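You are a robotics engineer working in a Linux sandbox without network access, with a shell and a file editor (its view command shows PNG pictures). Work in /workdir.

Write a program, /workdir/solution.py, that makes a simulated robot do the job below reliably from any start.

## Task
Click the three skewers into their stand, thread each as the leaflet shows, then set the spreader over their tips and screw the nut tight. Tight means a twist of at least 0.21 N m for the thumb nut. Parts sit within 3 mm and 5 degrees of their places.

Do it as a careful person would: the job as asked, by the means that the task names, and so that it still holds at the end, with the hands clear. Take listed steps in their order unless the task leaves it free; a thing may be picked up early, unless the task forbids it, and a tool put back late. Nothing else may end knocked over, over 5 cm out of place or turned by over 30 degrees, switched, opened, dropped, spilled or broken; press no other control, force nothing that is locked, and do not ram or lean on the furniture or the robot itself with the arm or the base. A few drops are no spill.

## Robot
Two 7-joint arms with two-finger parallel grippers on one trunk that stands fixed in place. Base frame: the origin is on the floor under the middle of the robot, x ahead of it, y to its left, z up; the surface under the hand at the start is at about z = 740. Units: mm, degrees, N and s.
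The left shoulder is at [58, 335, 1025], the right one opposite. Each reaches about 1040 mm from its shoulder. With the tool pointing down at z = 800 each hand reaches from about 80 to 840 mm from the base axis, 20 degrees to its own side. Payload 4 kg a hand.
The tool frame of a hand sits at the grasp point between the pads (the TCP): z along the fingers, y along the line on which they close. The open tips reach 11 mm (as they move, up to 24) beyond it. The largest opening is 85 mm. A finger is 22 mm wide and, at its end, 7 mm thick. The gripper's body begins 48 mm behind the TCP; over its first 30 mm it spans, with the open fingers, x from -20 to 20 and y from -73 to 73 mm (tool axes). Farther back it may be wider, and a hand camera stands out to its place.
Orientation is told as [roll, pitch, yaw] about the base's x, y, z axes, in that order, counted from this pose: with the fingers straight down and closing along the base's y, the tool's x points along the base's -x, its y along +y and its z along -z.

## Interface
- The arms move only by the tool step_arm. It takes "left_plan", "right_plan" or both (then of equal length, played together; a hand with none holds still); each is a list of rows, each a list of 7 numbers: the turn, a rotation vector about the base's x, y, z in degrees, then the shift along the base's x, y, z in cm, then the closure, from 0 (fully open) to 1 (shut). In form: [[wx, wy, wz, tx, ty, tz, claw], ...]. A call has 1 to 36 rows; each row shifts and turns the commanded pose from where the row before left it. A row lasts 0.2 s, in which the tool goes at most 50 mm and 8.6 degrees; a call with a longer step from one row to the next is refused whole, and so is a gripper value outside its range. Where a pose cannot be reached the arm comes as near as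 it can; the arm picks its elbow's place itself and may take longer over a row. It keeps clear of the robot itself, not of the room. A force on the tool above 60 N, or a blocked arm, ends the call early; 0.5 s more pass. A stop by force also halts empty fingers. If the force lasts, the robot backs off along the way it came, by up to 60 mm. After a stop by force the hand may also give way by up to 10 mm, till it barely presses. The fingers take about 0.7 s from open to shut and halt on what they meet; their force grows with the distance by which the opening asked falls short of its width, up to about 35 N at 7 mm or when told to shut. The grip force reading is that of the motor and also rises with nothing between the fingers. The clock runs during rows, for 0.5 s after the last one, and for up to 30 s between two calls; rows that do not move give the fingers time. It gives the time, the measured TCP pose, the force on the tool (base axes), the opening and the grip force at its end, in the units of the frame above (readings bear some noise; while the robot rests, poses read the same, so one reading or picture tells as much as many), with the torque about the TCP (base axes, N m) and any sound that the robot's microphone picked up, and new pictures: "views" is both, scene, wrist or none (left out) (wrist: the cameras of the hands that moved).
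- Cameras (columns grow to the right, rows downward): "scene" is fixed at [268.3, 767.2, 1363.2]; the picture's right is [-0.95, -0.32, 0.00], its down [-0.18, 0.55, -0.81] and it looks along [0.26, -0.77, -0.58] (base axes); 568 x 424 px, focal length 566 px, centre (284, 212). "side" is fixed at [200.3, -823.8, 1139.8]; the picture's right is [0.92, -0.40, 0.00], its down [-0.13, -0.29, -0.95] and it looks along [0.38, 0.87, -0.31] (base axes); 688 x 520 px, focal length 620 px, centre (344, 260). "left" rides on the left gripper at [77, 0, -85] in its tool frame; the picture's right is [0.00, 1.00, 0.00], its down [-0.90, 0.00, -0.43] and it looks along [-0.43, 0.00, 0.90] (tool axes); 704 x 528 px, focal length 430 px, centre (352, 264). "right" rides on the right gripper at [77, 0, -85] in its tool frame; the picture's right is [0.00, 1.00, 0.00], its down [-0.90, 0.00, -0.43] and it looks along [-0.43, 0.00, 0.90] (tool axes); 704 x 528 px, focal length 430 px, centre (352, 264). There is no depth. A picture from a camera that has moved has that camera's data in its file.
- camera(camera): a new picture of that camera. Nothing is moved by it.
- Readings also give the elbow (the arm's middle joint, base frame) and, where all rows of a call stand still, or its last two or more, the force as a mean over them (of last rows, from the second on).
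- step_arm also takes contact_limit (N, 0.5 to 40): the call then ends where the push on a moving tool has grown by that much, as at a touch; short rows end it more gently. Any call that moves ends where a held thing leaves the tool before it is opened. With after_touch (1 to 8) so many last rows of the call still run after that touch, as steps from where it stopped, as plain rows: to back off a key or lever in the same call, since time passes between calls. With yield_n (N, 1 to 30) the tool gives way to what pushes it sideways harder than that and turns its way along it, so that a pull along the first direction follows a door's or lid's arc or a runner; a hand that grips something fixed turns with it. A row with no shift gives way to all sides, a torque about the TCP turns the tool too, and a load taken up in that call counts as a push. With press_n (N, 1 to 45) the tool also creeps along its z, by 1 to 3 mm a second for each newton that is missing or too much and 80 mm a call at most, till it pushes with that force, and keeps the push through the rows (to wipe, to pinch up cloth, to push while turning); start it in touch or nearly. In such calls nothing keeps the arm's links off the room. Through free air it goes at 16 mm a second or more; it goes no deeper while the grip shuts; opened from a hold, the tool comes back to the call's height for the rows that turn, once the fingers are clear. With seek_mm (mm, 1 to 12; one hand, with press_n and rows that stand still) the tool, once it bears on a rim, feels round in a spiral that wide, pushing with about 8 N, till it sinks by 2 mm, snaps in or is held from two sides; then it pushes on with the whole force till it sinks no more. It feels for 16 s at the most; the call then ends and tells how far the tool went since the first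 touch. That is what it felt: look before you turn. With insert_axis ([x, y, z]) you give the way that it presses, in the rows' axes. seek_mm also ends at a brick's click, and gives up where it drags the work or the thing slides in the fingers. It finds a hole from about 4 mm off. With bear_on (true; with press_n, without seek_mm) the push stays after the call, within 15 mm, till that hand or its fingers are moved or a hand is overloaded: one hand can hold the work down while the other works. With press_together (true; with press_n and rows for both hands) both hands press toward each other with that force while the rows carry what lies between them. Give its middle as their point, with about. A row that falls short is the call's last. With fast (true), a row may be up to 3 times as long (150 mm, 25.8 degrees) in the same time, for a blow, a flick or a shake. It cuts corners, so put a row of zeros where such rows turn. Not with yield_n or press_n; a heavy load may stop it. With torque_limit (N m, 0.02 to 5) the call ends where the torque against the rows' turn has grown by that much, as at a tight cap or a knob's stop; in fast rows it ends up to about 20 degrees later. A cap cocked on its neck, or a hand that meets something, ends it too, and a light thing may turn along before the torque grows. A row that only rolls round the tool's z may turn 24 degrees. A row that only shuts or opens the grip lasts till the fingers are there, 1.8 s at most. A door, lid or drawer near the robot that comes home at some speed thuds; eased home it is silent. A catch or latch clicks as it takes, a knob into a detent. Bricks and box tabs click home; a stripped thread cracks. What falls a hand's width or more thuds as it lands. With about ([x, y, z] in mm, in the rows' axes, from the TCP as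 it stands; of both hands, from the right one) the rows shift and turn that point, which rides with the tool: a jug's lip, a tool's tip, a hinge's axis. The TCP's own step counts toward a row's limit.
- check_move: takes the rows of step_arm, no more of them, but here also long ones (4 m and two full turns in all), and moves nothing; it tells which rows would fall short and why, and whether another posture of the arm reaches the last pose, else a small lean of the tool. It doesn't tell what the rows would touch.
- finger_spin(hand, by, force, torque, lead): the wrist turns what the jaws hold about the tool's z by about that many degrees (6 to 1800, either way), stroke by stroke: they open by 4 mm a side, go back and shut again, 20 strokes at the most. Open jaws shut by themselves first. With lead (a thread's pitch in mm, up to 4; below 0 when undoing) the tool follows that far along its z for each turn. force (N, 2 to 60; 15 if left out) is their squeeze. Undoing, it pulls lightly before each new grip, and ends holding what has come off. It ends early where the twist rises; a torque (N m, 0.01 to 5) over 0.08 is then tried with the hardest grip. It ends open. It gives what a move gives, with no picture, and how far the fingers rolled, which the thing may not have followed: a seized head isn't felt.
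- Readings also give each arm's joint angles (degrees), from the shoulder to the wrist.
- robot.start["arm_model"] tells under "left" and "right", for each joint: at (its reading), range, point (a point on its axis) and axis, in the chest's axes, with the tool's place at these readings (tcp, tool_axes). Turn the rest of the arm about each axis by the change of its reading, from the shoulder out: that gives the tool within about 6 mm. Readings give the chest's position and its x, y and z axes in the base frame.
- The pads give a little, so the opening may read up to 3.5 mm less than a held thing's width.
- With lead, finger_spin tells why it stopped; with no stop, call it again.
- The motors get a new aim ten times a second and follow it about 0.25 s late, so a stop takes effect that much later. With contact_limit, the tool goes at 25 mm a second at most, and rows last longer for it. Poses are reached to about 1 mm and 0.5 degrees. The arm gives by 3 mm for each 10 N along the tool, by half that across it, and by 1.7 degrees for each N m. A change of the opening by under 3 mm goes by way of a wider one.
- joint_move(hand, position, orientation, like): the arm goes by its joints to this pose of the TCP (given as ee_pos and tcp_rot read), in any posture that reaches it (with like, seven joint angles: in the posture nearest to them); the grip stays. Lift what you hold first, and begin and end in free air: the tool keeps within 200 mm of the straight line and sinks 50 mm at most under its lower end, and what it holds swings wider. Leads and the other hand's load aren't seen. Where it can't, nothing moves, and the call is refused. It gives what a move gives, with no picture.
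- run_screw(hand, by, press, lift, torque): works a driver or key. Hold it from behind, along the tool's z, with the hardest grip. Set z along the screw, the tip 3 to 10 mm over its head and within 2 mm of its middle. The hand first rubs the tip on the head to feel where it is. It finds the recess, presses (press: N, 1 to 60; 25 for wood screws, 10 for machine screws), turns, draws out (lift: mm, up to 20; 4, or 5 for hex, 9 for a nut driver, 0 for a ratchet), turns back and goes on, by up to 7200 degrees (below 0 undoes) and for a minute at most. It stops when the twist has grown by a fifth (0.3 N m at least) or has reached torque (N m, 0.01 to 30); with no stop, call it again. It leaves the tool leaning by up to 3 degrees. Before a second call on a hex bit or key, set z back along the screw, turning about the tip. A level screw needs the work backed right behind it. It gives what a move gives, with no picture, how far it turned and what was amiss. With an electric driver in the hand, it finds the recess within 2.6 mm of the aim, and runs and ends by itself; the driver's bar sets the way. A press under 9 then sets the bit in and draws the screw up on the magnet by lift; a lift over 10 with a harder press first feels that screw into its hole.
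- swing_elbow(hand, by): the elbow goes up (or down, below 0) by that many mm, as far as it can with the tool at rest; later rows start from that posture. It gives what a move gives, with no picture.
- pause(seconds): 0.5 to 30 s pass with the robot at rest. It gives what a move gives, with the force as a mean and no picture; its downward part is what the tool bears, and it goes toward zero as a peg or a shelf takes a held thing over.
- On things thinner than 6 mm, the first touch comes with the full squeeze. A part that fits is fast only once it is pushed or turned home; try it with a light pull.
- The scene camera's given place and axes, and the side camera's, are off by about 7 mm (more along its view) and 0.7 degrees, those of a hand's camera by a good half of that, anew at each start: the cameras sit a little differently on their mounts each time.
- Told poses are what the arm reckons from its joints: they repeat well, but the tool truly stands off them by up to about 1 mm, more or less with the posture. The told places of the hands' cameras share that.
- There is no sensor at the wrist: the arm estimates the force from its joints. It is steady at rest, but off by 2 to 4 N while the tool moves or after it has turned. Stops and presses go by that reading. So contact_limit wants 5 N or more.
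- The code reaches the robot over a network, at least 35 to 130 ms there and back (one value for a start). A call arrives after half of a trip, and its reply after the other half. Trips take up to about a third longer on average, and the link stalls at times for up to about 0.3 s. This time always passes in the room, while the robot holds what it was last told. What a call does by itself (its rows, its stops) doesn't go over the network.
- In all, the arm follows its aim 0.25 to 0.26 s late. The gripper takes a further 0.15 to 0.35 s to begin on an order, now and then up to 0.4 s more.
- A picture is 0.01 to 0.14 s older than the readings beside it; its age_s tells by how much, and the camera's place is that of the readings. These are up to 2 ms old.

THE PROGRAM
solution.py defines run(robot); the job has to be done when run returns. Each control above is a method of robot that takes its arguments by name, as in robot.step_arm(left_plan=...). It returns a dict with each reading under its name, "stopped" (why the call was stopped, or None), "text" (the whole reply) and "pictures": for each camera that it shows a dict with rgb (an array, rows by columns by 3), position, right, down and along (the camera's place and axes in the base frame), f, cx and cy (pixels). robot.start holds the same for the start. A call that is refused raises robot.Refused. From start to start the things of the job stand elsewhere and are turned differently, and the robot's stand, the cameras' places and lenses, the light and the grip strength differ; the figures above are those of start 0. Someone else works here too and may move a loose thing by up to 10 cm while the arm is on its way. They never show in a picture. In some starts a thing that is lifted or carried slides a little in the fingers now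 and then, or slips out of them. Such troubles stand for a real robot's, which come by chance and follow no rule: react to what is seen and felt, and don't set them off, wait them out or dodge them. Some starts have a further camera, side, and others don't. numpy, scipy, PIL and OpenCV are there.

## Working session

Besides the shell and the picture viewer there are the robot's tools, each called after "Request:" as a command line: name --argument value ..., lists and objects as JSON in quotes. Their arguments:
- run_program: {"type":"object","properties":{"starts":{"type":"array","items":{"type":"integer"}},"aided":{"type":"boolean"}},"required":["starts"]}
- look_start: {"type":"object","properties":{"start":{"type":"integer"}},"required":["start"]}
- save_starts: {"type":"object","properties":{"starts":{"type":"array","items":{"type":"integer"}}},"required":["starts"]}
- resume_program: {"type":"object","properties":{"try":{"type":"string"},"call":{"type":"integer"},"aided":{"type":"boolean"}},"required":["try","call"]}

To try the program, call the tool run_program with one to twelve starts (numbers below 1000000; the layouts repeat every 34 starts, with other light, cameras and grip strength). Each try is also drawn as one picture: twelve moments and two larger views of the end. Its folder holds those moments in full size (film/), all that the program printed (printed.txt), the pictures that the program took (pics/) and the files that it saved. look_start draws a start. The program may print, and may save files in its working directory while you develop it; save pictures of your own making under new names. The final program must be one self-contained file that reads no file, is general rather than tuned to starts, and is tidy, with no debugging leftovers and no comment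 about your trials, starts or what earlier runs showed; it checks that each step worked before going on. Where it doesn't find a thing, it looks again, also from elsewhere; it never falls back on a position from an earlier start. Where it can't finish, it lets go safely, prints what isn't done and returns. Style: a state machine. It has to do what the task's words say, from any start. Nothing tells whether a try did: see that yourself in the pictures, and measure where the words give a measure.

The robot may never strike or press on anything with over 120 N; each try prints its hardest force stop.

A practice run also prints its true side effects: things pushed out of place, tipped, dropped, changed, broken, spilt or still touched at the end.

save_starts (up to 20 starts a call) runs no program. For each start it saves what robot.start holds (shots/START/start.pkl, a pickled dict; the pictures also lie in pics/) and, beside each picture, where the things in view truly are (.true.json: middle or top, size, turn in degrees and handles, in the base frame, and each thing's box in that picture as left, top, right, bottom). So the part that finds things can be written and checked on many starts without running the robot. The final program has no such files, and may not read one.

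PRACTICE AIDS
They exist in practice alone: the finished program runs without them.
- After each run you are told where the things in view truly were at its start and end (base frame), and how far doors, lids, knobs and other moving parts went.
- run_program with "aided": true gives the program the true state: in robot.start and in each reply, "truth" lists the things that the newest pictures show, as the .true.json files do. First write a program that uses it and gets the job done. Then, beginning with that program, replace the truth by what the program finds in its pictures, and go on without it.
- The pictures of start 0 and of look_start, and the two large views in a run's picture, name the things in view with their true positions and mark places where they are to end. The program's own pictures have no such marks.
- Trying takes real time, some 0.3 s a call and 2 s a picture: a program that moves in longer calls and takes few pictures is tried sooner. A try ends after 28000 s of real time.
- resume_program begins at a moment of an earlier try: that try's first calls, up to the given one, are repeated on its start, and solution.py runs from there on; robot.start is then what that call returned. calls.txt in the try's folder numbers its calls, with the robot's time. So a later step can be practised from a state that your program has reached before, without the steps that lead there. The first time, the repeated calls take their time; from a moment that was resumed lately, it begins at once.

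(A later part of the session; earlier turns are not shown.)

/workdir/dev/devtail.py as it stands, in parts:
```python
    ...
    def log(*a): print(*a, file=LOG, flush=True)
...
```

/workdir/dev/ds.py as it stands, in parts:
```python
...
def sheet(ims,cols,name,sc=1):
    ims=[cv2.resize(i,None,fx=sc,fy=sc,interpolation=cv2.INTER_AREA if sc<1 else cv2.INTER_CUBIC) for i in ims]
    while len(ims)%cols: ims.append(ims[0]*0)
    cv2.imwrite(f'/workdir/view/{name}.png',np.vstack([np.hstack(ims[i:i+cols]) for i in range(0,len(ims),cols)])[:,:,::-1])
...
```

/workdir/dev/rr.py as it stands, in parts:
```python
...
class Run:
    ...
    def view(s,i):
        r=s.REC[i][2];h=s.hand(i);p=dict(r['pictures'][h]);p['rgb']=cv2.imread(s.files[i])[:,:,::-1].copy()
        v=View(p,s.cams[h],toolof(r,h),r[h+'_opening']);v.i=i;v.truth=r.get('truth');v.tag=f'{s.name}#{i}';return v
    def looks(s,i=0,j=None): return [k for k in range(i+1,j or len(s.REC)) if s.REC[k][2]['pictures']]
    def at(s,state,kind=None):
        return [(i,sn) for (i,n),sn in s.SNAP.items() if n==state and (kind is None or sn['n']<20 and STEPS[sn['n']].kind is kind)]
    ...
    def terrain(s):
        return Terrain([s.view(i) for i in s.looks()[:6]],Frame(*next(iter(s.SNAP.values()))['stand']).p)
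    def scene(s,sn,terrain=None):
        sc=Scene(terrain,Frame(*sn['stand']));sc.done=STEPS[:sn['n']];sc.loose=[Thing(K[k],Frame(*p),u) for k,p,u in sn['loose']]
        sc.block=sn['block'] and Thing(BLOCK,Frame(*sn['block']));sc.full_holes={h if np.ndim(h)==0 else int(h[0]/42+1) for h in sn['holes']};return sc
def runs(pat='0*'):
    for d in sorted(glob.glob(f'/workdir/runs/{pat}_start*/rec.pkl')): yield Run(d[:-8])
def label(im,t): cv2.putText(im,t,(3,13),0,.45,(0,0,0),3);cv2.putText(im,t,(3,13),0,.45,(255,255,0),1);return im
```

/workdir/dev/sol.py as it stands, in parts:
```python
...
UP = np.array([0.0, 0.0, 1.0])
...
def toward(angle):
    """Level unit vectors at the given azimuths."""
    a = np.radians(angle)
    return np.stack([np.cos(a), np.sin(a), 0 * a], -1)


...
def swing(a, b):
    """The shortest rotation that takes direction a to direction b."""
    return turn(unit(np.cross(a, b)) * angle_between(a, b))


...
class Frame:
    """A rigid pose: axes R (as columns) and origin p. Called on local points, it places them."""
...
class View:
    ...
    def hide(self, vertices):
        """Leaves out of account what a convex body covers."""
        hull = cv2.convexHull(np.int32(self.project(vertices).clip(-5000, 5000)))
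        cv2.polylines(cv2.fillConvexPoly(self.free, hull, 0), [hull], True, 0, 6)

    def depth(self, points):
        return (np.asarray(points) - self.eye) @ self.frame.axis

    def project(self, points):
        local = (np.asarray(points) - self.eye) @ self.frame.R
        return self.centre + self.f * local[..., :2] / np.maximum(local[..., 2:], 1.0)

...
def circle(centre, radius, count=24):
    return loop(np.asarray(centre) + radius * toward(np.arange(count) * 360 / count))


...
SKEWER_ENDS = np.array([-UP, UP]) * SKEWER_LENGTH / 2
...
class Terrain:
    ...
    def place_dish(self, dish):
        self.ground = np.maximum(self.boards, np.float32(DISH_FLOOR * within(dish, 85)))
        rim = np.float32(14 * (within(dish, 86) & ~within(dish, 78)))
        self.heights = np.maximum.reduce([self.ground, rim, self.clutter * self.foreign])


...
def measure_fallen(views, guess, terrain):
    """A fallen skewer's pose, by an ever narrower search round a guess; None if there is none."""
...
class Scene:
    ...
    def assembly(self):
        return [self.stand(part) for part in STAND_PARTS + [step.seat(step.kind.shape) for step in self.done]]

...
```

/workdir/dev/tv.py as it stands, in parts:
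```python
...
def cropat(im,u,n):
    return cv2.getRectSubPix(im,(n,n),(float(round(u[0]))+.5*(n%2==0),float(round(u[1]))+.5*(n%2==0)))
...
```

Request:
run_program --starts '[217,219,220,223,225,229,230,231]'

```text
start 217: the program ran to its end; ended at 821 s after 269 calls; force stops 0; side effects: none; picture: runs/011_start217/film.png
truly, at the start (base frame, mm): skewer stand middle [631.0, 50.0, 817.0], turned -90.0 degrees; sausage round middle [432.0, -25.0, 750.0], turned -161.0 degrees; sausage round middle [508.0, 48.0, 750.0], turned -29.0 degrees; sausage round middle [444.0, 84.0, 750.0], turned 58.0 degrees; green pepper square middle [459.0, 241.0, 745.0], turned 63.0 degrees; green pepper square middle [548.0, 210.0, 751.0], turned -26.0 degrees; green pepper square middle [669.0, 228.0, 751.0], turned -82.0 degrees; curled shrimp middle [519.0, -224.0, 747.0], turned -38.0 degrees; curled shrimp middle [677.0, -222.0, 747.0], turned -174.0 degrees; curled shrimp middle [759.0, -241.0, 747.0], turned -3.0 degrees; red onion square middle [453.0, -135.0, 746.0], turned -118.0 degrees; red onion square middle [807.0, -99.0, 752.0], turned 155.0 degrees; red onion square middle [677.0, -112.0, 752.0], turned -109.0 degrees; cherry tomato middle [678.0, 171.0, 758.0], turned 178.0 degrees; cherry tomato middle [615.0, -154.0, 758.0], turned 70.0 degrees; cherry tomato middle [593.0, -232.0, 752.0], turned 74.0 degrees
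truly, at the end (base frame, mm): skewer stand middle [634.0, 47.0, 817.0], turned -91.0 degrees; sausage round middle [432.0, -25.0, 750.0], turned -161.0 degrees; sausage round middle [508.0, 48.0, 750.0], turned -29.0 degrees; sausage round middle [444.0, 84.0, 750.0], turned 58.0 degrees; green pepper square middle [459.0, 241.0, 745.0], turned 63.0 degrees; green pepper square middle [548.0, 210.0, 751.0], turned -26.0 degrees; green pepper square middle [669.0, 228.0, 751.0], turned -82.0 degrees; curled shrimp middle [519.0, -224.0, 747.0], turned -38.0 degrees; curled shrimp middle [677.0, -222.0, 747.0], turned -174.0 degrees; curled shrimp middle [759.0, -241.0, 747.0], turned -3.0 degrees; red onion square middle [453.0, -135.0, 746.0], turned -118.0 degrees; red onion square middle [807.0, -99.0, 752.0], turned 155.0 degrees; red onion square middle [677.0, -112.0, 752.0], turned -109.0 degrees; cherry tomato middle [678.0, 171.0, 758.0], turned 178.0 degrees; cherry tomato middle [615.0, -154.0, 758.0], turned 70.0 degrees; cherry tomato middle [593.0, -232.0, 752.0], turned 74.0 degrees
Setback: the skewer left the fingers.
Setback: the skewer did not click in.
Setback: the left arm fell short.
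Setback: the fingers missed the skewer.
Setback: the right arm fell short.
Setback: the skewer left the fingers.
Setback: the skewer did not click in.
Setback: the left arm fell short.
Setback: the left arm fell short.
Setback: the left arm fell short.
Not done: skewer (2), sausage (3), pepper (3), shrimp (3), onion (3), tomato (3), spreader (1), nut (1)

start 219: the program ran to its end; ended at 829 s after 268 calls; force stops 0; side effects: none; picture: runs/011_start219/film.png
truly, at the start (base frame, mm): skewer stand middle [631.0, 0.0, 817.0], turned -90.0 degrees; sausage round middle [486.0, 35.0, 750.0], turned 176.0 degrees; sausage round middle [574.0, 200.0, 756.0], turned -58.0 degrees; sausage round middle [428.0, -44.0, 750.0], turned 82.0 degrees; green pepper square middle [390.0, 116.0, 745.0], turned -25.0 degrees; green pepper square middle [665.0, 124.0, 751.0], turned 179.0 degrees; green pepper square middle [453.0, 201.0, 745.0], turned -173.0 degrees; curled shrimp middle [670.0, -126.0, 753.0], turned 120.0 degrees; curled shrimp middle [471.0, -172.0, 747.0], turned 169.0 degrees; curled shrimp middle [461.0, -110.0, 747.0], turned 83.0 degrees; red onion square middle [753.0, -111.0, 752.0], turned -8.0 degrees; red onion square middle [631.0, 187.0, 752.0], turned -115.0 degrees; red onion square middle [565.0, -199.0, 752.0], turned -171.0 degrees; cherry tomato middle [830.0, -272.0, 752.0], turned 150.0 degrees; cherry tomato middle [526.0, -275.0, 752.0], turned -108.0 degrees; cherry tomato middle [689.0, -295.0, 752.0], turned -126.0 degrees
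truly, at the end (base frame, mm): skewer stand middle [625.0, 1.0, 817.0], turned -93.0 degrees; sausage round middle [486.0, 35.0, 750.0], turned 176.0 degrees; sausage round middle [574.0, 200.0, 756.0], turned -58.0 degrees; sausage round middle [428.0, -44.0, 750.0], turned 82.0 degrees; green pepper square middle [390.0, 116.0, 745.0], turned -25.0 degrees; green pepper square middle [665.0, 124.0, 751.0], turned 179.0 degrees; green pepper square middle [453.0, 201.0, 745.0], turned -173.0 degrees; curled shrimp middle [668.0, -124.0, 753.0], turned 117.0 degrees; curled shrimp middle [471.0, -172.0, 747.0], turned 169.0 degrees; curled shrimp middle [461.0, -110.0, 747.0], turned 83.0 degrees; red onion square middle [753.0, -111.0, 752.0], turned -8.0 degrees; red onion square middle [631.0, 187.0, 752.0], turned -115.0 degrees; red onion square middle [565.0, -199.0, 752.0], turned -171.0 degrees; cherry tomato middle [830.0, -272.0, 752.0], turned 150.0 degrees; cherry tomato middle [526.0, -275.0, 752.0], turned -108.0 degrees; cherry tomato middle [689.0, -295.0, 752.0], turned -126.0 degrees
Setback: the skewer left the fingers.
Setback: the skewer left the fingers.
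Setback: the skewer left the fingers.
Setback: the skewer did not click in.
Setback: the right arm fell short.
Setback: the right arm fell short.
Setback: the right arm fell short.
Setback: the right arm fell short.
Setback: the right arm fell short.
Setback: the right arm fell short.
Not done: skewer (1), sausage (3), pepper (3), shrimp (3), onion (3), tomato (3), spreader (1), nut (1)

start 220: the program ran to its end; ended at 558 s after 195 calls; force stops 0; side effects: none; picture: runs/011_start220/film.png
truly, at the start (base frame, mm): skewer stand middle [581.0, 100.0, 817.0], turned -90.0 degrees; sausage round middle [423.0, 37.0, 750.0], turned 119.0 degrees; sausage round middle [461.0, 164.0, 750.0], turned -76.0 degrees; sausage round middle [519.0, 318.0, 756.0], turned 176.0 degrees; green pepper square middle [355.0, 237.0, 745.0], turned -137.0 degrees; green pepper square middle [620.0, 237.0, 751.0], turned 13.0 degrees; green pepper square middle [404.0, 389.0, 745.0], turned 141.0 degrees; curled shrimp middle [666.0, -196.0, 747.0], turned -125.0 degrees; curled shrimp middle [373.0, -87.0, 747.0], turned -79.0 degrees; curled shrimp middle [500.0, -72.0, 753.0], turned 85.0 degrees; red onion square middle [433.0, 106.0, 746.0], turned 171.0 degrees; red onion square middle [456.0, -220.0, 746.0], turned 157.0 degrees; red onion square middle [815.0, -157.0, 746.0], turned -26.0 degrees; cherry tomato middle [597.0, -39.0, 758.0], turned -84.0 degrees; cherry tomato middle [689.0, -26.0, 758.0], turned 0.0 degrees; cherry tomato middle [539.0, -18.0, 758.0], turned -12.0 degrees
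truly, at the end (base frame, mm): skewer stand middle [611.0, 98.0, 817.0], turned -91.0 degrees; sausage round middle [423.0, 37.0, 750.0], turned 119.0 degrees; sausage round middle [461.0, 164.0, 750.0], turned -76.0 degrees; sausage round middle [519.0, 318.0, 756.0], turned 176.0 degrees; green pepper square middle [355.0, 237.0, 745.0], turned -137.0 degrees; green pepper square middle [620.0, 237.0, 751.0], turned 13.0 degrees; green pepper square middle [404.0, 389.0, 745.0], turned 141.0 degrees; curled shrimp middle [666.0, -196.0, 747.0], turned -125.0 degrees; curled shrimp middle [373.0, -87.0, 747.0], turned -79.0 degrees; curled shrimp middle [500.0, -72.0, 753.0], turned 85.0 degrees; red onion square middle [433.0, 106.0, 746.0], turned 171.0 degrees; red onion square middle [456.0, -220.0, 746.0], turned 157.0 degrees; red onion square middle [815.0, -157.0, 746.0], turned -26.0 degrees; cherry tomato middle [597.0, -39.0, 758.0], turned -84.0 degrees; cherry tomato middle [689.0, -26.0, 758.0], turned 0.0 degrees; cherry tomato middle [539.0, -18.0, 758.0], turned -12.0 degrees
Setback: the skewer left the fingers.
Setback: the skewer left the fingers.
Setback: the fingers missed the skewer.
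Setback: the skewer left the fingers.
The skewers are threaded, the spreader is on and the nut is tight.

start 223: the program ran to its end; ended at 871 s after 316 calls; force stops 0; side effects: none; picture: runs/011_start223/film.png
truly, at the start (base frame, mm): skewer stand middle [586.0, -51.0, 817.0], turned -86.0 degrees; sausage round middle [397.0, 150.0, 750.0], turned 89.0 degrees; sausage round middle [422.0, 26.0, 750.0], turned -44.0 degrees; sausage round middle [624.0, 82.0, 756.0], turned 1.0 degrees; green pepper square middle [502.0, 102.0, 751.0], turned 174.0 degrees; green pepper square middle [599.0, 150.0, 751.0], turned -124.0 degrees; green pepper square middle [350.0, -46.0, 745.0], turned -9.0 degrees; curled shrimp middle [747.0, -211.0, 753.0], turned -112.0 degrees; curled shrimp middle [490.0, -311.0, 747.0], turned -154.0 degrees; curled shrimp middle [777.0, -323.0, 747.0], turned -179.0 degrees; red onion square middle [670.0, -308.0, 746.0], turned 81.0 degrees; red onion square middle [693.0, -203.0, 752.0], turned 171.0 degrees; red onion square middle [594.0, -188.0, 752.0], turned 36.0 degrees; cherry tomato middle [416.0, -41.0, 752.0], turned -136.0 degrees; cherry tomato middle [372.0, -187.0, 752.0], turned 165.0 degrees; cherry tomato middle [556.0, -271.0, 758.0], turned 111.0 degrees
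truly, at the end (base frame, mm): skewer stand middle [586.0, -51.0, 817.0], turned -86.0 degrees; sausage round middle [397.0, 150.0, 750.0], turned 89.0 degrees; sausage round middle [422.0, 26.0, 750.0], turned -44.0 degrees; sausage round middle [624.0, 82.0, 756.0], turned 1.0 degrees; green pepper square middle [502.0, 102.0, 751.0], turned 174.0 degrees; green pepper square middle [599.0, 150.0, 751.0], turned -124.0 degrees; green pepper square middle [350.0, -46.0, 745.0], turned -9.0 degrees; curled shrimp middle [747.0, -211.0, 753.0], turned -112.0 degrees; curled shrimp middle [490.0, -311.0, 747.0], turned -154.0 degrees; curled shrimp middle [777.0, -323.0, 747.0], turned -179.0 degrees; red onion square middle [670.0, -308.0, 746.0], turned 81.0 degrees; red onion square middle [693.0, -203.0, 752.0], turned 171.0 degrees; red onion square middle [594.0, -188.0, 752.0], turned 36.0 degrees; cherry tomato middle [416.0, -41.0, 752.0], turned -136.0 degrees; cherry tomato middle [372.0, -187.0, 752.0], turned 165.0 degrees; cherry tomato middle [556.0, -271.0, 758.0], turned 111.0 degrees
Setback: the skewer left the fingers.
Setback: the skewer left the fingers.
Setback: the fingers missed the skewer.
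Setback: the fingers missed the skewer.
Setback: the skewer left the fingers.
Not done: skewer (1), sausage (3), pepper (3), shrimp (3), onion (3), tomato (3), spreader (1), nut (1)

start 225: the program ran to its end; ended at 623 s after 209 calls; force stops 0; side effects: none; picture: runs/011_start225/film.png
truly, at the start (base frame, mm): skewer stand middle [631.0, 50.0, 817.0], turned -90.0 degrees; sausage round middle [537.0, 192.0, 756.0], turned 177.0 degrees; sausage round middle [511.0, -26.0, 750.0], turned -64.0 degrees; sausage round middle [396.0, 79.0, 750.0], turned -16.0 degrees; green pepper square middle [681.0, 263.0, 751.0], turned 106.0 degrees; green pepper square middle [608.0, 246.0, 751.0], turned -124.0 degrees; green pepper square middle [460.0, 294.0, 745.0], turned -3.0 degrees; curled shrimp middle [449.0, -70.0, 747.0], turned -172.0 degrees; curled shrimp middle [697.0, -81.0, 753.0], turned 59.0 degrees; curled shrimp middle [376.0, -78.0, 747.0], turned 48.0 degrees; red onion square middle [471.0, 127.0, 746.0], turned 88.0 degrees; red onion square middle [684.0, -144.0, 752.0], turned 6.0 degrees; red onion square middle [650.0, -222.0, 746.0], turned -75.0 degrees; cherry tomato middle [890.0, -237.0, 752.0], turned -174.0 degrees; cherry tomato middle [520.0, -258.0, 752.0], turned 20.0 degrees; cherry tomato middle [576.0, -90.0, 758.0], turned -76.0 degrees
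truly, at the end (base frame, mm): skewer stand middle [601.0, 53.0, 817.0], turned -91.0 degrees; sausage round middle [537.0, 192.0, 756.0], turned 177.0 degrees; sausage round middle [511.0, -26.0, 750.0], turned -64.0 degrees; sausage round middle [396.0, 79.0, 750.0], turned -16.0 degrees; green pepper square middle [681.0, 263.0, 751.0], turned 106.0 degrees; green pepper square middle [608.0, 246.0, 751.0], turned -124.0 degrees; green pepper square middle [460.0, 294.0, 745.0], turned -3.0 degrees; curled shrimp middle [449.0, -70.0, 747.0], turned -172.0 degrees; curled shrimp middle [697.0, -81.0, 753.0], turned 59.0 degrees; curled shrimp middle [376.0, -78.0, 747.0], turned 48.0 degrees; red onion square middle [471.0, 127.0, 746.0], turned 88.0 degrees; red onion square middle [684.0, -144.0, 752.0], turned 6.0 degrees; red onion square middle [650.0, -222.0, 746.0], turned -75.0 degrees; cherry tomato middle [890.0, -237.0, 752.0], turned -174.0 degrees; cherry tomato middle [520.0, -258.0, 752.0], turned 20.0 degrees; cherry tomato middle [576.0, -90.0, 758.0], turned -76.0 degrees
Setback: the skewer left the fingers.
Setback: the skewer left the fingers.
Setback: the skewer left the fingers.
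Setback: the left arm was stopped: stopped in row 2 (left hand): the held thing left the tool; the commanded pose is now the measured one.
Setback: the skewer left the fingers.
The skewers are threaded, the spreader is on and the nut is tight.

start 229: the program ran to its end; ended at 644 s after 213 calls; force stops 0; side effects: none; picture: runs/011_start229/film.png
truly, at the start (base frame, mm): skewer stand middle [631.0, 50.0, 817.0], turned -90.0 degrees; sausage round middle [546.0, 172.0, 756.0], turned -176.0 degrees; sausage round middle [683.0, 191.0, 756.0], turned -131.0 degrees; sausage round middle [464.0, 283.0, 750.0], turned 125.0 degrees; green pepper square middle [595.0, 245.0, 751.0], turned 38.0 degrees; green pepper square middle [788.0, 229.0, 751.0], turned -180.0 degrees; green pepper square middle [435.0, 26.0, 745.0], turned 43.0 degrees; curled shrimp middle [387.0, -182.0, 747.0], turned 82.0 degrees; curled shrimp middle [553.0, -143.0, 753.0], turned 10.0 degrees; curled shrimp middle [725.0, -146.0, 753.0], turned -101.0 degrees; red onion square middle [750.0, -69.0, 752.0], turned -7.0 degrees; red onion square middle [509.0, -8.0, 746.0], turned 50.0 degrees; red onion square middle [471.0, -167.0, 746.0], turned 96.0 degrees; cherry tomato middle [739.0, -315.0, 752.0], turned 178.0 degrees; cherry tomato middle [639.0, -252.0, 752.0], turned 84.0 degrees; cherry tomato middle [638.0, -205.0, 752.0], turned 174.0 degrees
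truly, at the end (base frame, mm): skewer stand middle [629.0, 49.0, 817.0], turned -89.0 degrees; sausage round middle [546.0, 172.0, 756.0], turned -176.0 degrees; sausage round middle [683.0, 191.0, 756.0], turned -131.0 degrees; sausage round middle [464.0, 283.0, 750.0], turned 125.0 degrees; green pepper square middle [595.0, 245.0, 751.0], turned 38.0 degrees; green pepper square middle [788.0, 229.0, 751.0], turned -180.0 degrees; green pepper square middle [435.0, 26.0, 745.0], turned 43.0 degrees; curled shrimp middle [387.0, -182.0, 747.0], turned 82.0 degrees; curled shrimp middle [553.0, -143.0, 753.0], turned 10.0 degrees; curled shrimp middle [725.0, -146.0, 753.0], turned -101.0 degrees; red onion square middle [750.0, -69.0, 752.0], turned -7.0 degrees; red onion square middle [509.0, -8.0, 746.0], turned 50.0 degrees; red onion square middle [471.0, -167.0, 746.0], turned 96.0 degrees; cherry tomato middle [739.0, -315.0, 752.0], turned 178.0 degrees; cherry tomato middle [639.0, -252.0, 752.0], turned 84.0 degrees; cherry tomato middle [638.0, -205.0, 752.0], turned 174.0 degrees
Setback: the skewer left the fingers.
Setback: the skewer left the fingers.
Setback: the fingers missed the skewer.
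Setback: the skewer left the fingers.
Setback: the skewer did not click in.
The skewers are threaded, the spreader is on and the nut is tight.

start 230: the program ran to its end; ended at 983 s after 322 calls; force stops 0; side effects: none; picture: runs/011_start230/film.png
truly, at the start (base frame, mm): skewer stand middle [581.0, 0.0, 817.0], turned -90.0 degrees; sausage round middle [392.0, 272.0, 750.0], turned -176.0 degrees; sausage round middle [373.0, 11.0, 750.0], turned -78.0 degrees; sausage round middle [406.0, -133.0, 750.0], turned -40.0 degrees; green pepper square middle [503.0, 139.0, 751.0], turned -155.0 degrees; green pepper square middle [507.0, 212.0, 751.0], turned 157.0 degrees; green pepper square middle [588.0, 125.0, 751.0], turned -172.0 degrees; curled shrimp middle [457.0, -64.0, 747.0], turned 156.0 degrees; curled shrimp middle [365.0, -202.0, 747.0], turned 129.0 degrees; curled shrimp middle [474.0, -255.0, 747.0], turned 2.0 degrees; red onion square middle [736.0, -208.0, 752.0], turned 15.0 degrees; red onion square middle [622.0, -212.0, 752.0], turned -40.0 degrees; red onion square middle [714.0, -321.0, 746.0], turned 113.0 degrees; cherry tomato middle [556.0, -273.0, 752.0], turned -34.0 degrees; cherry tomato middle [638.0, -301.0, 752.0], turned -65.0 degrees; cherry tomato middle [755.0, -115.0, 758.0], turned -83.0 degrees
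truly, at the end (base frame, mm): skewer stand middle [581.0, 0.0, 817.0], turned -90.0 degrees; sausage round middle [392.0, 272.0, 750.0], turned -176.0 degrees; sausage round middle [373.0, 11.0, 750.0], turned -78.0 degrees; sausage round middle [406.0, -133.0, 750.0], turned -40.0 degrees; green pepper square middle [503.0, 139.0, 751.0], turned -155.0 degrees; green pepper square middle [507.0, 212.0, 751.0], turned 157.0 degrees; green pepper square middle [588.0, 125.0, 751.0], turned -172.0 degrees; curled shrimp middle [457.0, -64.0, 747.0], turned 156.0 degrees; curled shrimp middle [365.0, -202.0, 747.0], turned 129.0 degrees; curled shrimp middle [474.0, -255.0, 747.0], turned 2.0 degrees; red onion square middle [736.0, -208.0, 752.0], turned 15.0 degrees; red onion square middle [622.0, -212.0, 752.0], turned -40.0 degrees; red onion square middle [714.0, -321.0, 746.0], turned 113.0 degrees; cherry tomato middle [556.0, -273.0, 752.0], turned -34.0 degrees; cherry tomato middle [638.0, -301.0, 752.0], turned -65.0 degrees; cherry tomato middle [755.0, -115.0, 758.0], turned -83.0 degrees
Setback: the skewer left the fingers.
Setback: the fingers met something above the skewer.
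Setback: the skewer left the fingers.
Setback: the fingers missed the skewer.
Setback: the fingers met something above the skewer.
Setback: the fingers met something above the skewer.
Setback: the fingers met something above the skewer.
Setback: the fingers met something above the skewer.
Not done: skewer (1), sausage (3), pepper (3), shrimp (3), onion (3), tomato (3), spreader (1), nut (1)

start 231: the program ran to its end; ended at 832 s after 269 calls; force stops 0; side effects: none; picture: runs/011_start231/film.png
truly, at the start (base frame, mm): skewer stand middle [581.0, 0.0, 817.0], turned -90.0 degrees; sausage round middle [592.0, 212.0, 756.0], turned 180.0 degrees; sausage round middle [511.0, 167.0, 756.0], turned 111.0 degrees; sausage round middle [413.0, 29.0, 750.0], turned 68.0 degrees; green pepper square middle [585.0, 120.0, 751.0], turned -71.0 degrees; green pepper square middle [359.0, 218.0, 745.0], turned -164.0 degrees; green pepper square middle [411.0, 146.0, 745.0], turned -123.0 degrees; curled shrimp middle [569.0, -165.0, 753.0], turned 40.0 degrees; curled shrimp middle [709.0, -365.0, 747.0], turned 73.0 degrees; curled shrimp middle [360.0, -201.0, 747.0], turned -49.0 degrees; red onion square middle [505.0, -194.0, 752.0], turned -2.0 degrees; red onion square middle [380.0, -126.0, 746.0], turned -122.0 degrees; red onion square middle [751.0, -263.0, 746.0], turned 133.0 degrees; cherry tomato middle [629.0, -196.0, 758.0], turned -128.0 degrees; cherry tomato middle [675.0, -142.0, 758.0], turned -130.0 degrees; cherry tomato middle [756.0, -193.0, 758.0], turned 8.0 degrees
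truly, at the end (base frame, mm): skewer stand middle [581.0, -1.0, 817.0], turned -91.0 degrees; sausage round middle [592.0, 212.0, 756.0], turned 180.0 degrees; sausage round middle [511.0, 167.0, 756.0], turned 111.0 degrees; sausage round middle [413.0, 29.0, 750.0], turned 68.0 degrees; green pepper square middle [585.0, 120.0, 751.0], turned -71.0 degrees; green pepper square middle [359.0, 218.0, 745.0], turned -164.0 degrees; green pepper square middle [411.0, 146.0, 745.0], turned -123.0 degrees; curled shrimp middle [569.0, -165.0, 753.0], turned 40.0 degrees; curled shrimp middle [709.0, -365.0, 747.0], turned 73.0 degrees; curled shrimp middle [360.0, -201.0, 747.0], turned -49.0 degrees; red onion square middle [505.0, -194.0, 752.0], turned -2.0 degrees; red onion square middle [380.0, -126.0, 746.0], turned -122.0 degrees; red onion square middle [751.0, -263.0, 746.0], turned 133.0 degrees; cherry tomato middle [629.0, -196.0, 758.0], turned -128.0 degrees; cherry tomato middle [675.0, -142.0, 758.0], turned -130.0 degrees; cherry tomato middle [756.0, -193.0, 758.0], turned 8.0 degrees
Setback: the skewer left the fingers.
Setback: the skewer left the fingers.
Setback: the fingers missed the skewer.
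Setback: the fingers met something above the skewer.
Setback: the fingers met something above the skewer.
Setback: the fingers met something above the skewer.
Setback: the fingers met something above the skewer.
Setback: the skewer did not click in.
Not done: skewer (2), sausage (3), pepper (3), shrimp (3), onion (3), tomato (3), spreader (1), nut (1)
```

```bash
cd /workdir; cat > dev/lg.sh <<'E'
# brief log
grep -v '^   #' $1/log.txt | grep -v -E '^== (choose|approach|close_in|recover|align|carry|check|take|search)|track_stand|measure: from block' | sed -E 's/ \| fits.*//; s/^  stand .*LEADS/  LEADS/; s/ cpu [0-9]+//; s/ +/ /g; s/(\.[0-9][0-9])[0-9]+/\1/' | cut -c1-170
E
sh dev/lg.sh runs/011_start217; grep -B4 -A6 'fell short' runs/011_start217/log.txt | cut -c1-230 | head -50
```

```text
== survey [0 skewer]
 LEADS
 grasp left cost 0.45 [772.4 86.7 833.5] yaw 135.0 lean 30.0 to -45 open 30.8 thing [775.8 83.2 808.3] yaw 0.0 lean 0.0 hold z 25.2
 grasp left cost 0.34 [772.5 87.2 833.7] yaw 135.0 lean 30.0 to -45 open 30.8 thing [775.9 83.7 808.5] yaw 0.0 lean 0.0 hold z 25.2
 INJECTED DROP 1 8
!! SETBACK the skewer left the fingers
 LEADS [ 913.5 -150.5 752. ] yaw -21.0 lean 90.0 to 159 [834. 85. 752.] yaw -6.0 lean 90.0 to 174
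== study [0 skewer]
 measure_fallen: from [ 913.5 -150.5 752. ] yaw -21.0 lean 90.0 to 159 -> None
== study [0 skewer]
 end_width: from [773.1 85.6 765.8] -> 6.44
 end_width: from [890.4 51.2 807. ] -> 7.18
 measure_fallen: from [834. 85. 752.] yaw -6.0 lean 90.0 to 174 -> [831.8 68.4 787.3] yaw -23.2 lean 65.8 to 164
 grasp left cost 5.30 [804.7 83.9 785.5] yaw 150.4 lean 53.0 to -52 open 30.8 thing [831.8 68.4 787.3] yaw -23.2 lean 65.8 to 164 hold z 27.6
 placing cost 4.33 [686.1 64.6 839.6] yaw -104.9 lean 70.0 to -105
== click_in [0 skewer]
 placing cost 1.48 [685.7 65.9 839.6] yaw -104.3 lean 70.0 to -104
 measure_skewer: from [680.9 52.1 901.8] yaw -134.2 lean 0.5 -> [681.9 56.4 901.9] yaw -134.2 lean 3.4
!! SETBACK the skewer did not click in
 LEADS
 LEADS
!! SETBACK the left arm fell short
 LEADS
== set_down [0 skewer]
== study [0 skewer]
 end_width: from [809.6 135.4 741.6] -> 7.29
 end_width: from [849.4 12.7 741.1] -> 4.52
 measure_fallen: from [831.6 69.8 790.4] yaw 161.6 lean 69.3 to 161 -> [829.5 74.1 744.9] yaw -61.2 lean 86.4 to -72
 grasp left cost 16.40 [805.3 148.5 758.8] yaw 108.0 lean 53.6 to -72 open 30.8 thing [829.5 74.1 744.9] yaw -61.2 lean 86.4 to -72 hold z -77.1
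!! SETBACK the fingers missed the skewer
 LEADS [819. 103. 752.] yaw -72.0 lean 90.0 to 108 [733.5 253. 752. ] yaw -63.0 lean 90.0 to 117
== study [0 skewer]
 end_width: from [810.9 131.1 741.9] -> 5.62
 end_width: from [850.5 8.4 741.5] -> 7.89
 measure_fallen: from [819. 103. 752.] yaw -72.0 lean 90.0 to 108 -> [830.7 69.7 743.8] yaw -86.7 lean 85.2 to 108
== study [0 skewer]
 measure_fallen: from [733.5 253. 752. ] yaw -63.0 lean 90.0 to 117 -> None
 grasp right cost 0.64 [755.6 3.2 833.9] yaw -165.0 lean 30.0 to 15 open 30.8 thing [760.3 4.4 808.7] yaw 0.0 lean 0.0 hold z 25.2
 grasp right cost 0.45 [756.3 3.3 833.7] yaw -165.0 lean 30.0 to 15 open 30.8 thing [761. 4.5 808.5] yaw 0.0 lean 0.0 hold z 25.2
 placing cost 1.59 [680.7 41.9 837.2] yaw -92.6 lean 30.0 to 87
== click_in [0 skewer]
 placing cost 0.54 [681.9 45.6 837.2] yaw -89.7 lean 30.0 to 90
 measure_skewer: from [682.2 50.9 902. ] yaw 75.2 lean 0.3 -> [682.2 50. 902. ] yaw 75.2 lean 1.3
!! SETBACK the right arm fell short
== inspect [0 skewer]
 find_seated: from [681.8 50.4 812. ] yaw 0.3 lean 0.0 -> [51.6 -0.1 72. ] yaw -0.0 lean 0.2
 grasp left cost 0.49 [765.6 49.2 833.7] yaw 135.0 lean 30.0 to -45 open 30.8 thing [769. 45.8 808.5] yaw 0.0 lean 0.0 hold z 25.2
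 grasp left cost 0.30 [765.8 49.7 833.7] yaw 135.0 lean 30.0 to -45 open 30.8 thing [769.2 46.2 808.5] yaw 0.0 lean 0.0 hold z 25.2
 INJECTED DROP 9 10
!! SETBACK the skewer left the fingers
 LEADS [516. 109. 752.] yaw -15.0 lean 90.0 to 165 [825. 79. 752.] yaw -72.0 lean 90.0 to 108
== study [1 skewer]
 end_width: from [452.2 123.4 741.1] -> 5.22
 end_width: from [577.2 95.6 756.9] -> 4.69
 measure_fallen: from [516. 109. 752.] yaw -15.0 lean 90.0 to 165 -> [514.7 109.5 750.1] yaw -11.0 lean 83.3 to -13
 grasp left cost 3.46 [523.9 107.5 762.7] yaw 167.5 lean 6.7 to -13 open 30.8 thing [514.7 109.5 750.1] yaw -11.0 lean 83.3 to -13 hold z 11.0
 placing cost 3.61 [608.5 99.7 823. ] yaw 75.4 lean 90.0 to -105
== click_in [1 skewer]
 placing cost 1.69 [603.2 106.1 823. ] yaw 79.0 lean 90.0 to -101
 measure_skewer: from [600.2 92.6 901.6] yaw -101.1 lean 0.3 -> [600.7 95.4 901.6] yaw -101.1 lean 1.0
!! SETBACK the skewer did not click in
 LEADS [825. 79. 752.] yaw -72.0 lean 90.0 to 108
== set_down [1 skewer]
== study [1 skewer]
!! SETBACK the left arm fell short
 LEADS [373.5 196. 752. ] yaw 0.0 lean 90.0 to 90 [819. 103. 752.] yaw -72.0 lean 90.0 to 108
== study [1 skewer]
!! SETBACK the left arm fell short
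 LEADS [378. 190. 752.] yaw 0.0 lean 90.0 to 90 [825. 79. 752.] yaw -72.0 lean 90.0 to 108
== study [1 skewer]
!! SETBACK the left arm fell short
== give_up [1 skewer]
  track_stand: from [630.1  51.1 740. ] yaw 0.7 lean 0.0 -> True | fits ([629.4  50.2 739.9] yaw 0.6 lean 0.0 s0.73) ([629.4  50.3 739.9] yaw 0.6 lean 0.0 s0.73)
  stand [629.4  50.3 740. ] yaw 0.6 lean 0.0 spreader[754 214 753]0.98 tomato[676 171 757]0.97 pepper[546 209 750]0.94 pepper[458 240 744]0.92 pepper[666 228 750]0.91 tomato[ 613 -153  757]0.96 shrimp[ 676 -218  746]0.96 tomato[ 5
== carry [0 skewer] cpu 72
   #89 284.8 l n12 [682.0, 54.8, 944.5] F [2.3, -1.3, 1.4] op 4.9 j [ 12  39 -19  76  17  40 -11] 
!! SETBACK the left arm fell short
== recover [0 skewer] cpu 72
   #90 286.4 l n1 [682.1, 53.9, 952.1] F [2.4, -1.5, 1.8] op 4.9 j [ 12  39 -19  75  17  41 -11] 
== search [0 skewer] cpu 72
   #91 289.5 l n12 [479.8, 429.7, 1010.1] F [1.5, -3.1, 1.9] op 4.9 j [-25  19 -16  90   5  71   8] 
   #92 293.1 r n11 [346.7, -71.0, 1070.0] F [-0.4, -0.8, 2.6] op 85.0 j [  9   2 -50 105  26  62 -70] 
   #93 295.1 r n3 views=wrist [346.3, -70.1, 1070.1] F [0.1, -1.2, 3.0] op 85.0 j [  9   2 -51 105  26  62 -70] 
--
   #159 477.7 r n5 press_n=10 seek_mm=4 insert_axis=[0, 0, -1] [684.8, 38.3, 836.3] F [1.1, 5.3, 6.1] op 4.9 j [  9  63 -25  52  -5  55  71] {'the right tool went since the first touch': '[1.8, -7.9, -0.4]', 'heard': 'snap'}
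   #160 479.8 r n1 [684.8, 38.3, 836.1] F [-0.9, 0.3, -0.8] op 14.7 j [  9  63 -25  52  -5  55  71] 
== check [0 skewer] cpu 104
   #161 481.0 r n3 [683.4, 33.8, 928.4] F [-0.2, -0.2, -1.7] op 14.7 j [ 10  57 -25  45  -5  66  67] 
!! SETBACK the right arm fell short
== recover [0 skewer] cpu 104
   #162 481.8 r n1 [683.5, 34.1, 935.2] F [0.5, 0.4, -0.9] op 14.7 j [ 10  57 -25  44  -5  67  67] 
== inspect [0 skewer] cpu 104
   #163 485.6 r n15 [479.4, -429.8, 1010.2] F [-0.9, -0.6, 0.8] op 14.7 j [-10  18   3  90  -1  70  14] 
   #164 488.1 l n9 [708.1, 196.8, 955.5] F [0.7, -0.9, -1.0] op 84.7 j [  3  56  -5  34 -10  90 -85] 
   #165 489.3 l n3 views=wrist [707.9, 196.6, 955.4] F [1.0, -0.3, -1.5] op 84.7 j [  3  56  -5  34 -10  90 -86] 
--
   #226 677.7 l n5 [377.5, 178.6, 935.4] F [-2.4, 1.3, 1.1] op 14.7 j [-19  25 -61 111  27  59  35] 
== choose [1 skewer] cpu 143
== study [1 skewer] cpu 143
   #227 681.7 l n18 [259.7, 188.1, 917.5] F [-0.3, 1.0, 0.8] op 85.0 j [-21 -16 -66 144   6  24 -52] {'left hand out of reach, approached as far as the arm can': 'row 16 (row 16: joint 4 at its end (1 is at the shoulder); s'}
!! SETBACK the left arm fell short
== recover [1 skewer] cpu 143
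   #228 682.5 l n1 [259.6, 187.8, 935.8] F [-0.3, 1.9, 0.9] op 85.0 j [-12 -18 -56 142   4  30 -48] 
== search [1 skewer] cpu 143
   #229 685.8 l n9 [480.3, 429.4, 1010.7] F [-1.3, 2.7, 2.6] op 85.0 j [-17  18  -5  90   1  70  11] 
   #230 688.4 l n6 [297.3, 410.3, 1071.8] F [-0.6, 1.4, 1.4] op 85.0 j [-26 -25   5 125 -12  59  36] 
   #231 690.3 l n3 views=wrist [295.8, 409.9, 1070.6] F [-0.2, 2.0, 2.6] op 85.0 j [-26 -25   5 125 -12  59  36] 
--
== study [1 skewer] cpu 161
   #244 734.9 l n11 [365.8, 196.1, 831.1] F [-0.4, 0.7, 1.9] op 85.0 j [   3   28  -44  144   99   35 -136] 
   #245 736.3 l n3 views=wrist [365.9, 196.2, 831.4] F [-0.2, 0.7, 1.9] op 85.0 j [   3   28  -44  144  100   35 -136] 
   #246 740.5 l n8 [308.7, 196.1, 899.7] F [0.5, 2.1, 1.5] op 85.0 j [ -67   -7 -104  144   31   15  -68] {'left hand out of reach, approached as far as the arm can': 'row 7 (row 7: joint 4 at its end (1 is at the shoulder); sho'}
!! SETBACK the left arm fell short
== recover [1 skewer] cpu 161
   #247 741.9 l n2 [308.9, 196.7, 935.4] F [-0.9, 1.6, 0.5] op 85.0 j [ -54   12 -109  140   53   40  -95] 
== search [1 skewer] cpu 161
   #248 744.4 l n8 [480.1, 430.0, 1009.0] F [0.9, 1.5, 0.6] op 85.0 j [-58  50 -92  89  50  92 -32] 
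   #249 749.3 l n0 position=[480.0, 430.0, 1010.0] orientation=[0, 0, 180] like=[-13, 19, 0, 90, 0, 71, 13] [479.8, 430.0, 1010.0] F [-0.8, 0.8, 1.0] op 85.0 j [-13  18   0  90   0  70  13] 
   #250 751.7 l n8 [305.8, 190.3, 1070.9] F [-1.2, 3.3, 0.4] op 85.0 j [  1 -21 -30 120   3  56 -33] 
--
== study [1 skewer] cpu 188
   #265 807.2 l n12 [369.4, 190.0, 819.1] F [-1.0, 1.6, 3.3] op 85.0 j [  19   26  -24  144  108   27 -145] 
```

```bash
cd /workdir/dev && cat > t36.py <<'E'
from rr import *
ims=[];out=[]
for r in runs(sys.argv[1]):
    ter=r.terrain();lines=[l for l in open(r.dir+'/log.txt') if 'measure_fallen' in l]
    for (i,sn),l in zip(r.at('study'),lines):
        sc=r.scene(sn,ter);ter.place_dish(sc.stand.p);V=[r.view(j) for j in r.looks(i)[:3]]
        for v in V:
            for p in sc.assembly(): v.hide(p)
        a=l.split('from ')[1].split('->')[0];c=np.array(a[1:a.index(']')].split(),float);az=float(a.split(' to ')[1])
        p=measure_fallen(V,Frame(swing(UP,toward(az)),c),ter)
        out.append((r.dir,i,c,az,p and (p.R,p.p)))
        v=V[1];im=cv2.resize(v.rgb,None,fx=1,fy=1)
        if p:
            for e,col in zip(v.project(p(SKEWER_ENDS*1.07)),((0,0,255),(255,0,0))): cv2.circle(im,tuple(np.int32(e)),3,col,-1)
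        n=int(200*v.f/v.depth(c));ims.append(label(cv2.resize(cropat(im,v.project(c),n),(270,270),interpolation=cv2.INTER_AREA),v.tag))
pickle.dump(out,open(f'cache/study{sys.argv[1]}.pkl','wb'))
print(len(ims));sheet([im for im,o in zip(ims,out) if o[4]],7,'a');sheet([cv2.resize(im,(180,180)) for im,o in zip(ims,out) if not o[4]],8,'b')
E
python t36.py 011
```

```text
51
```

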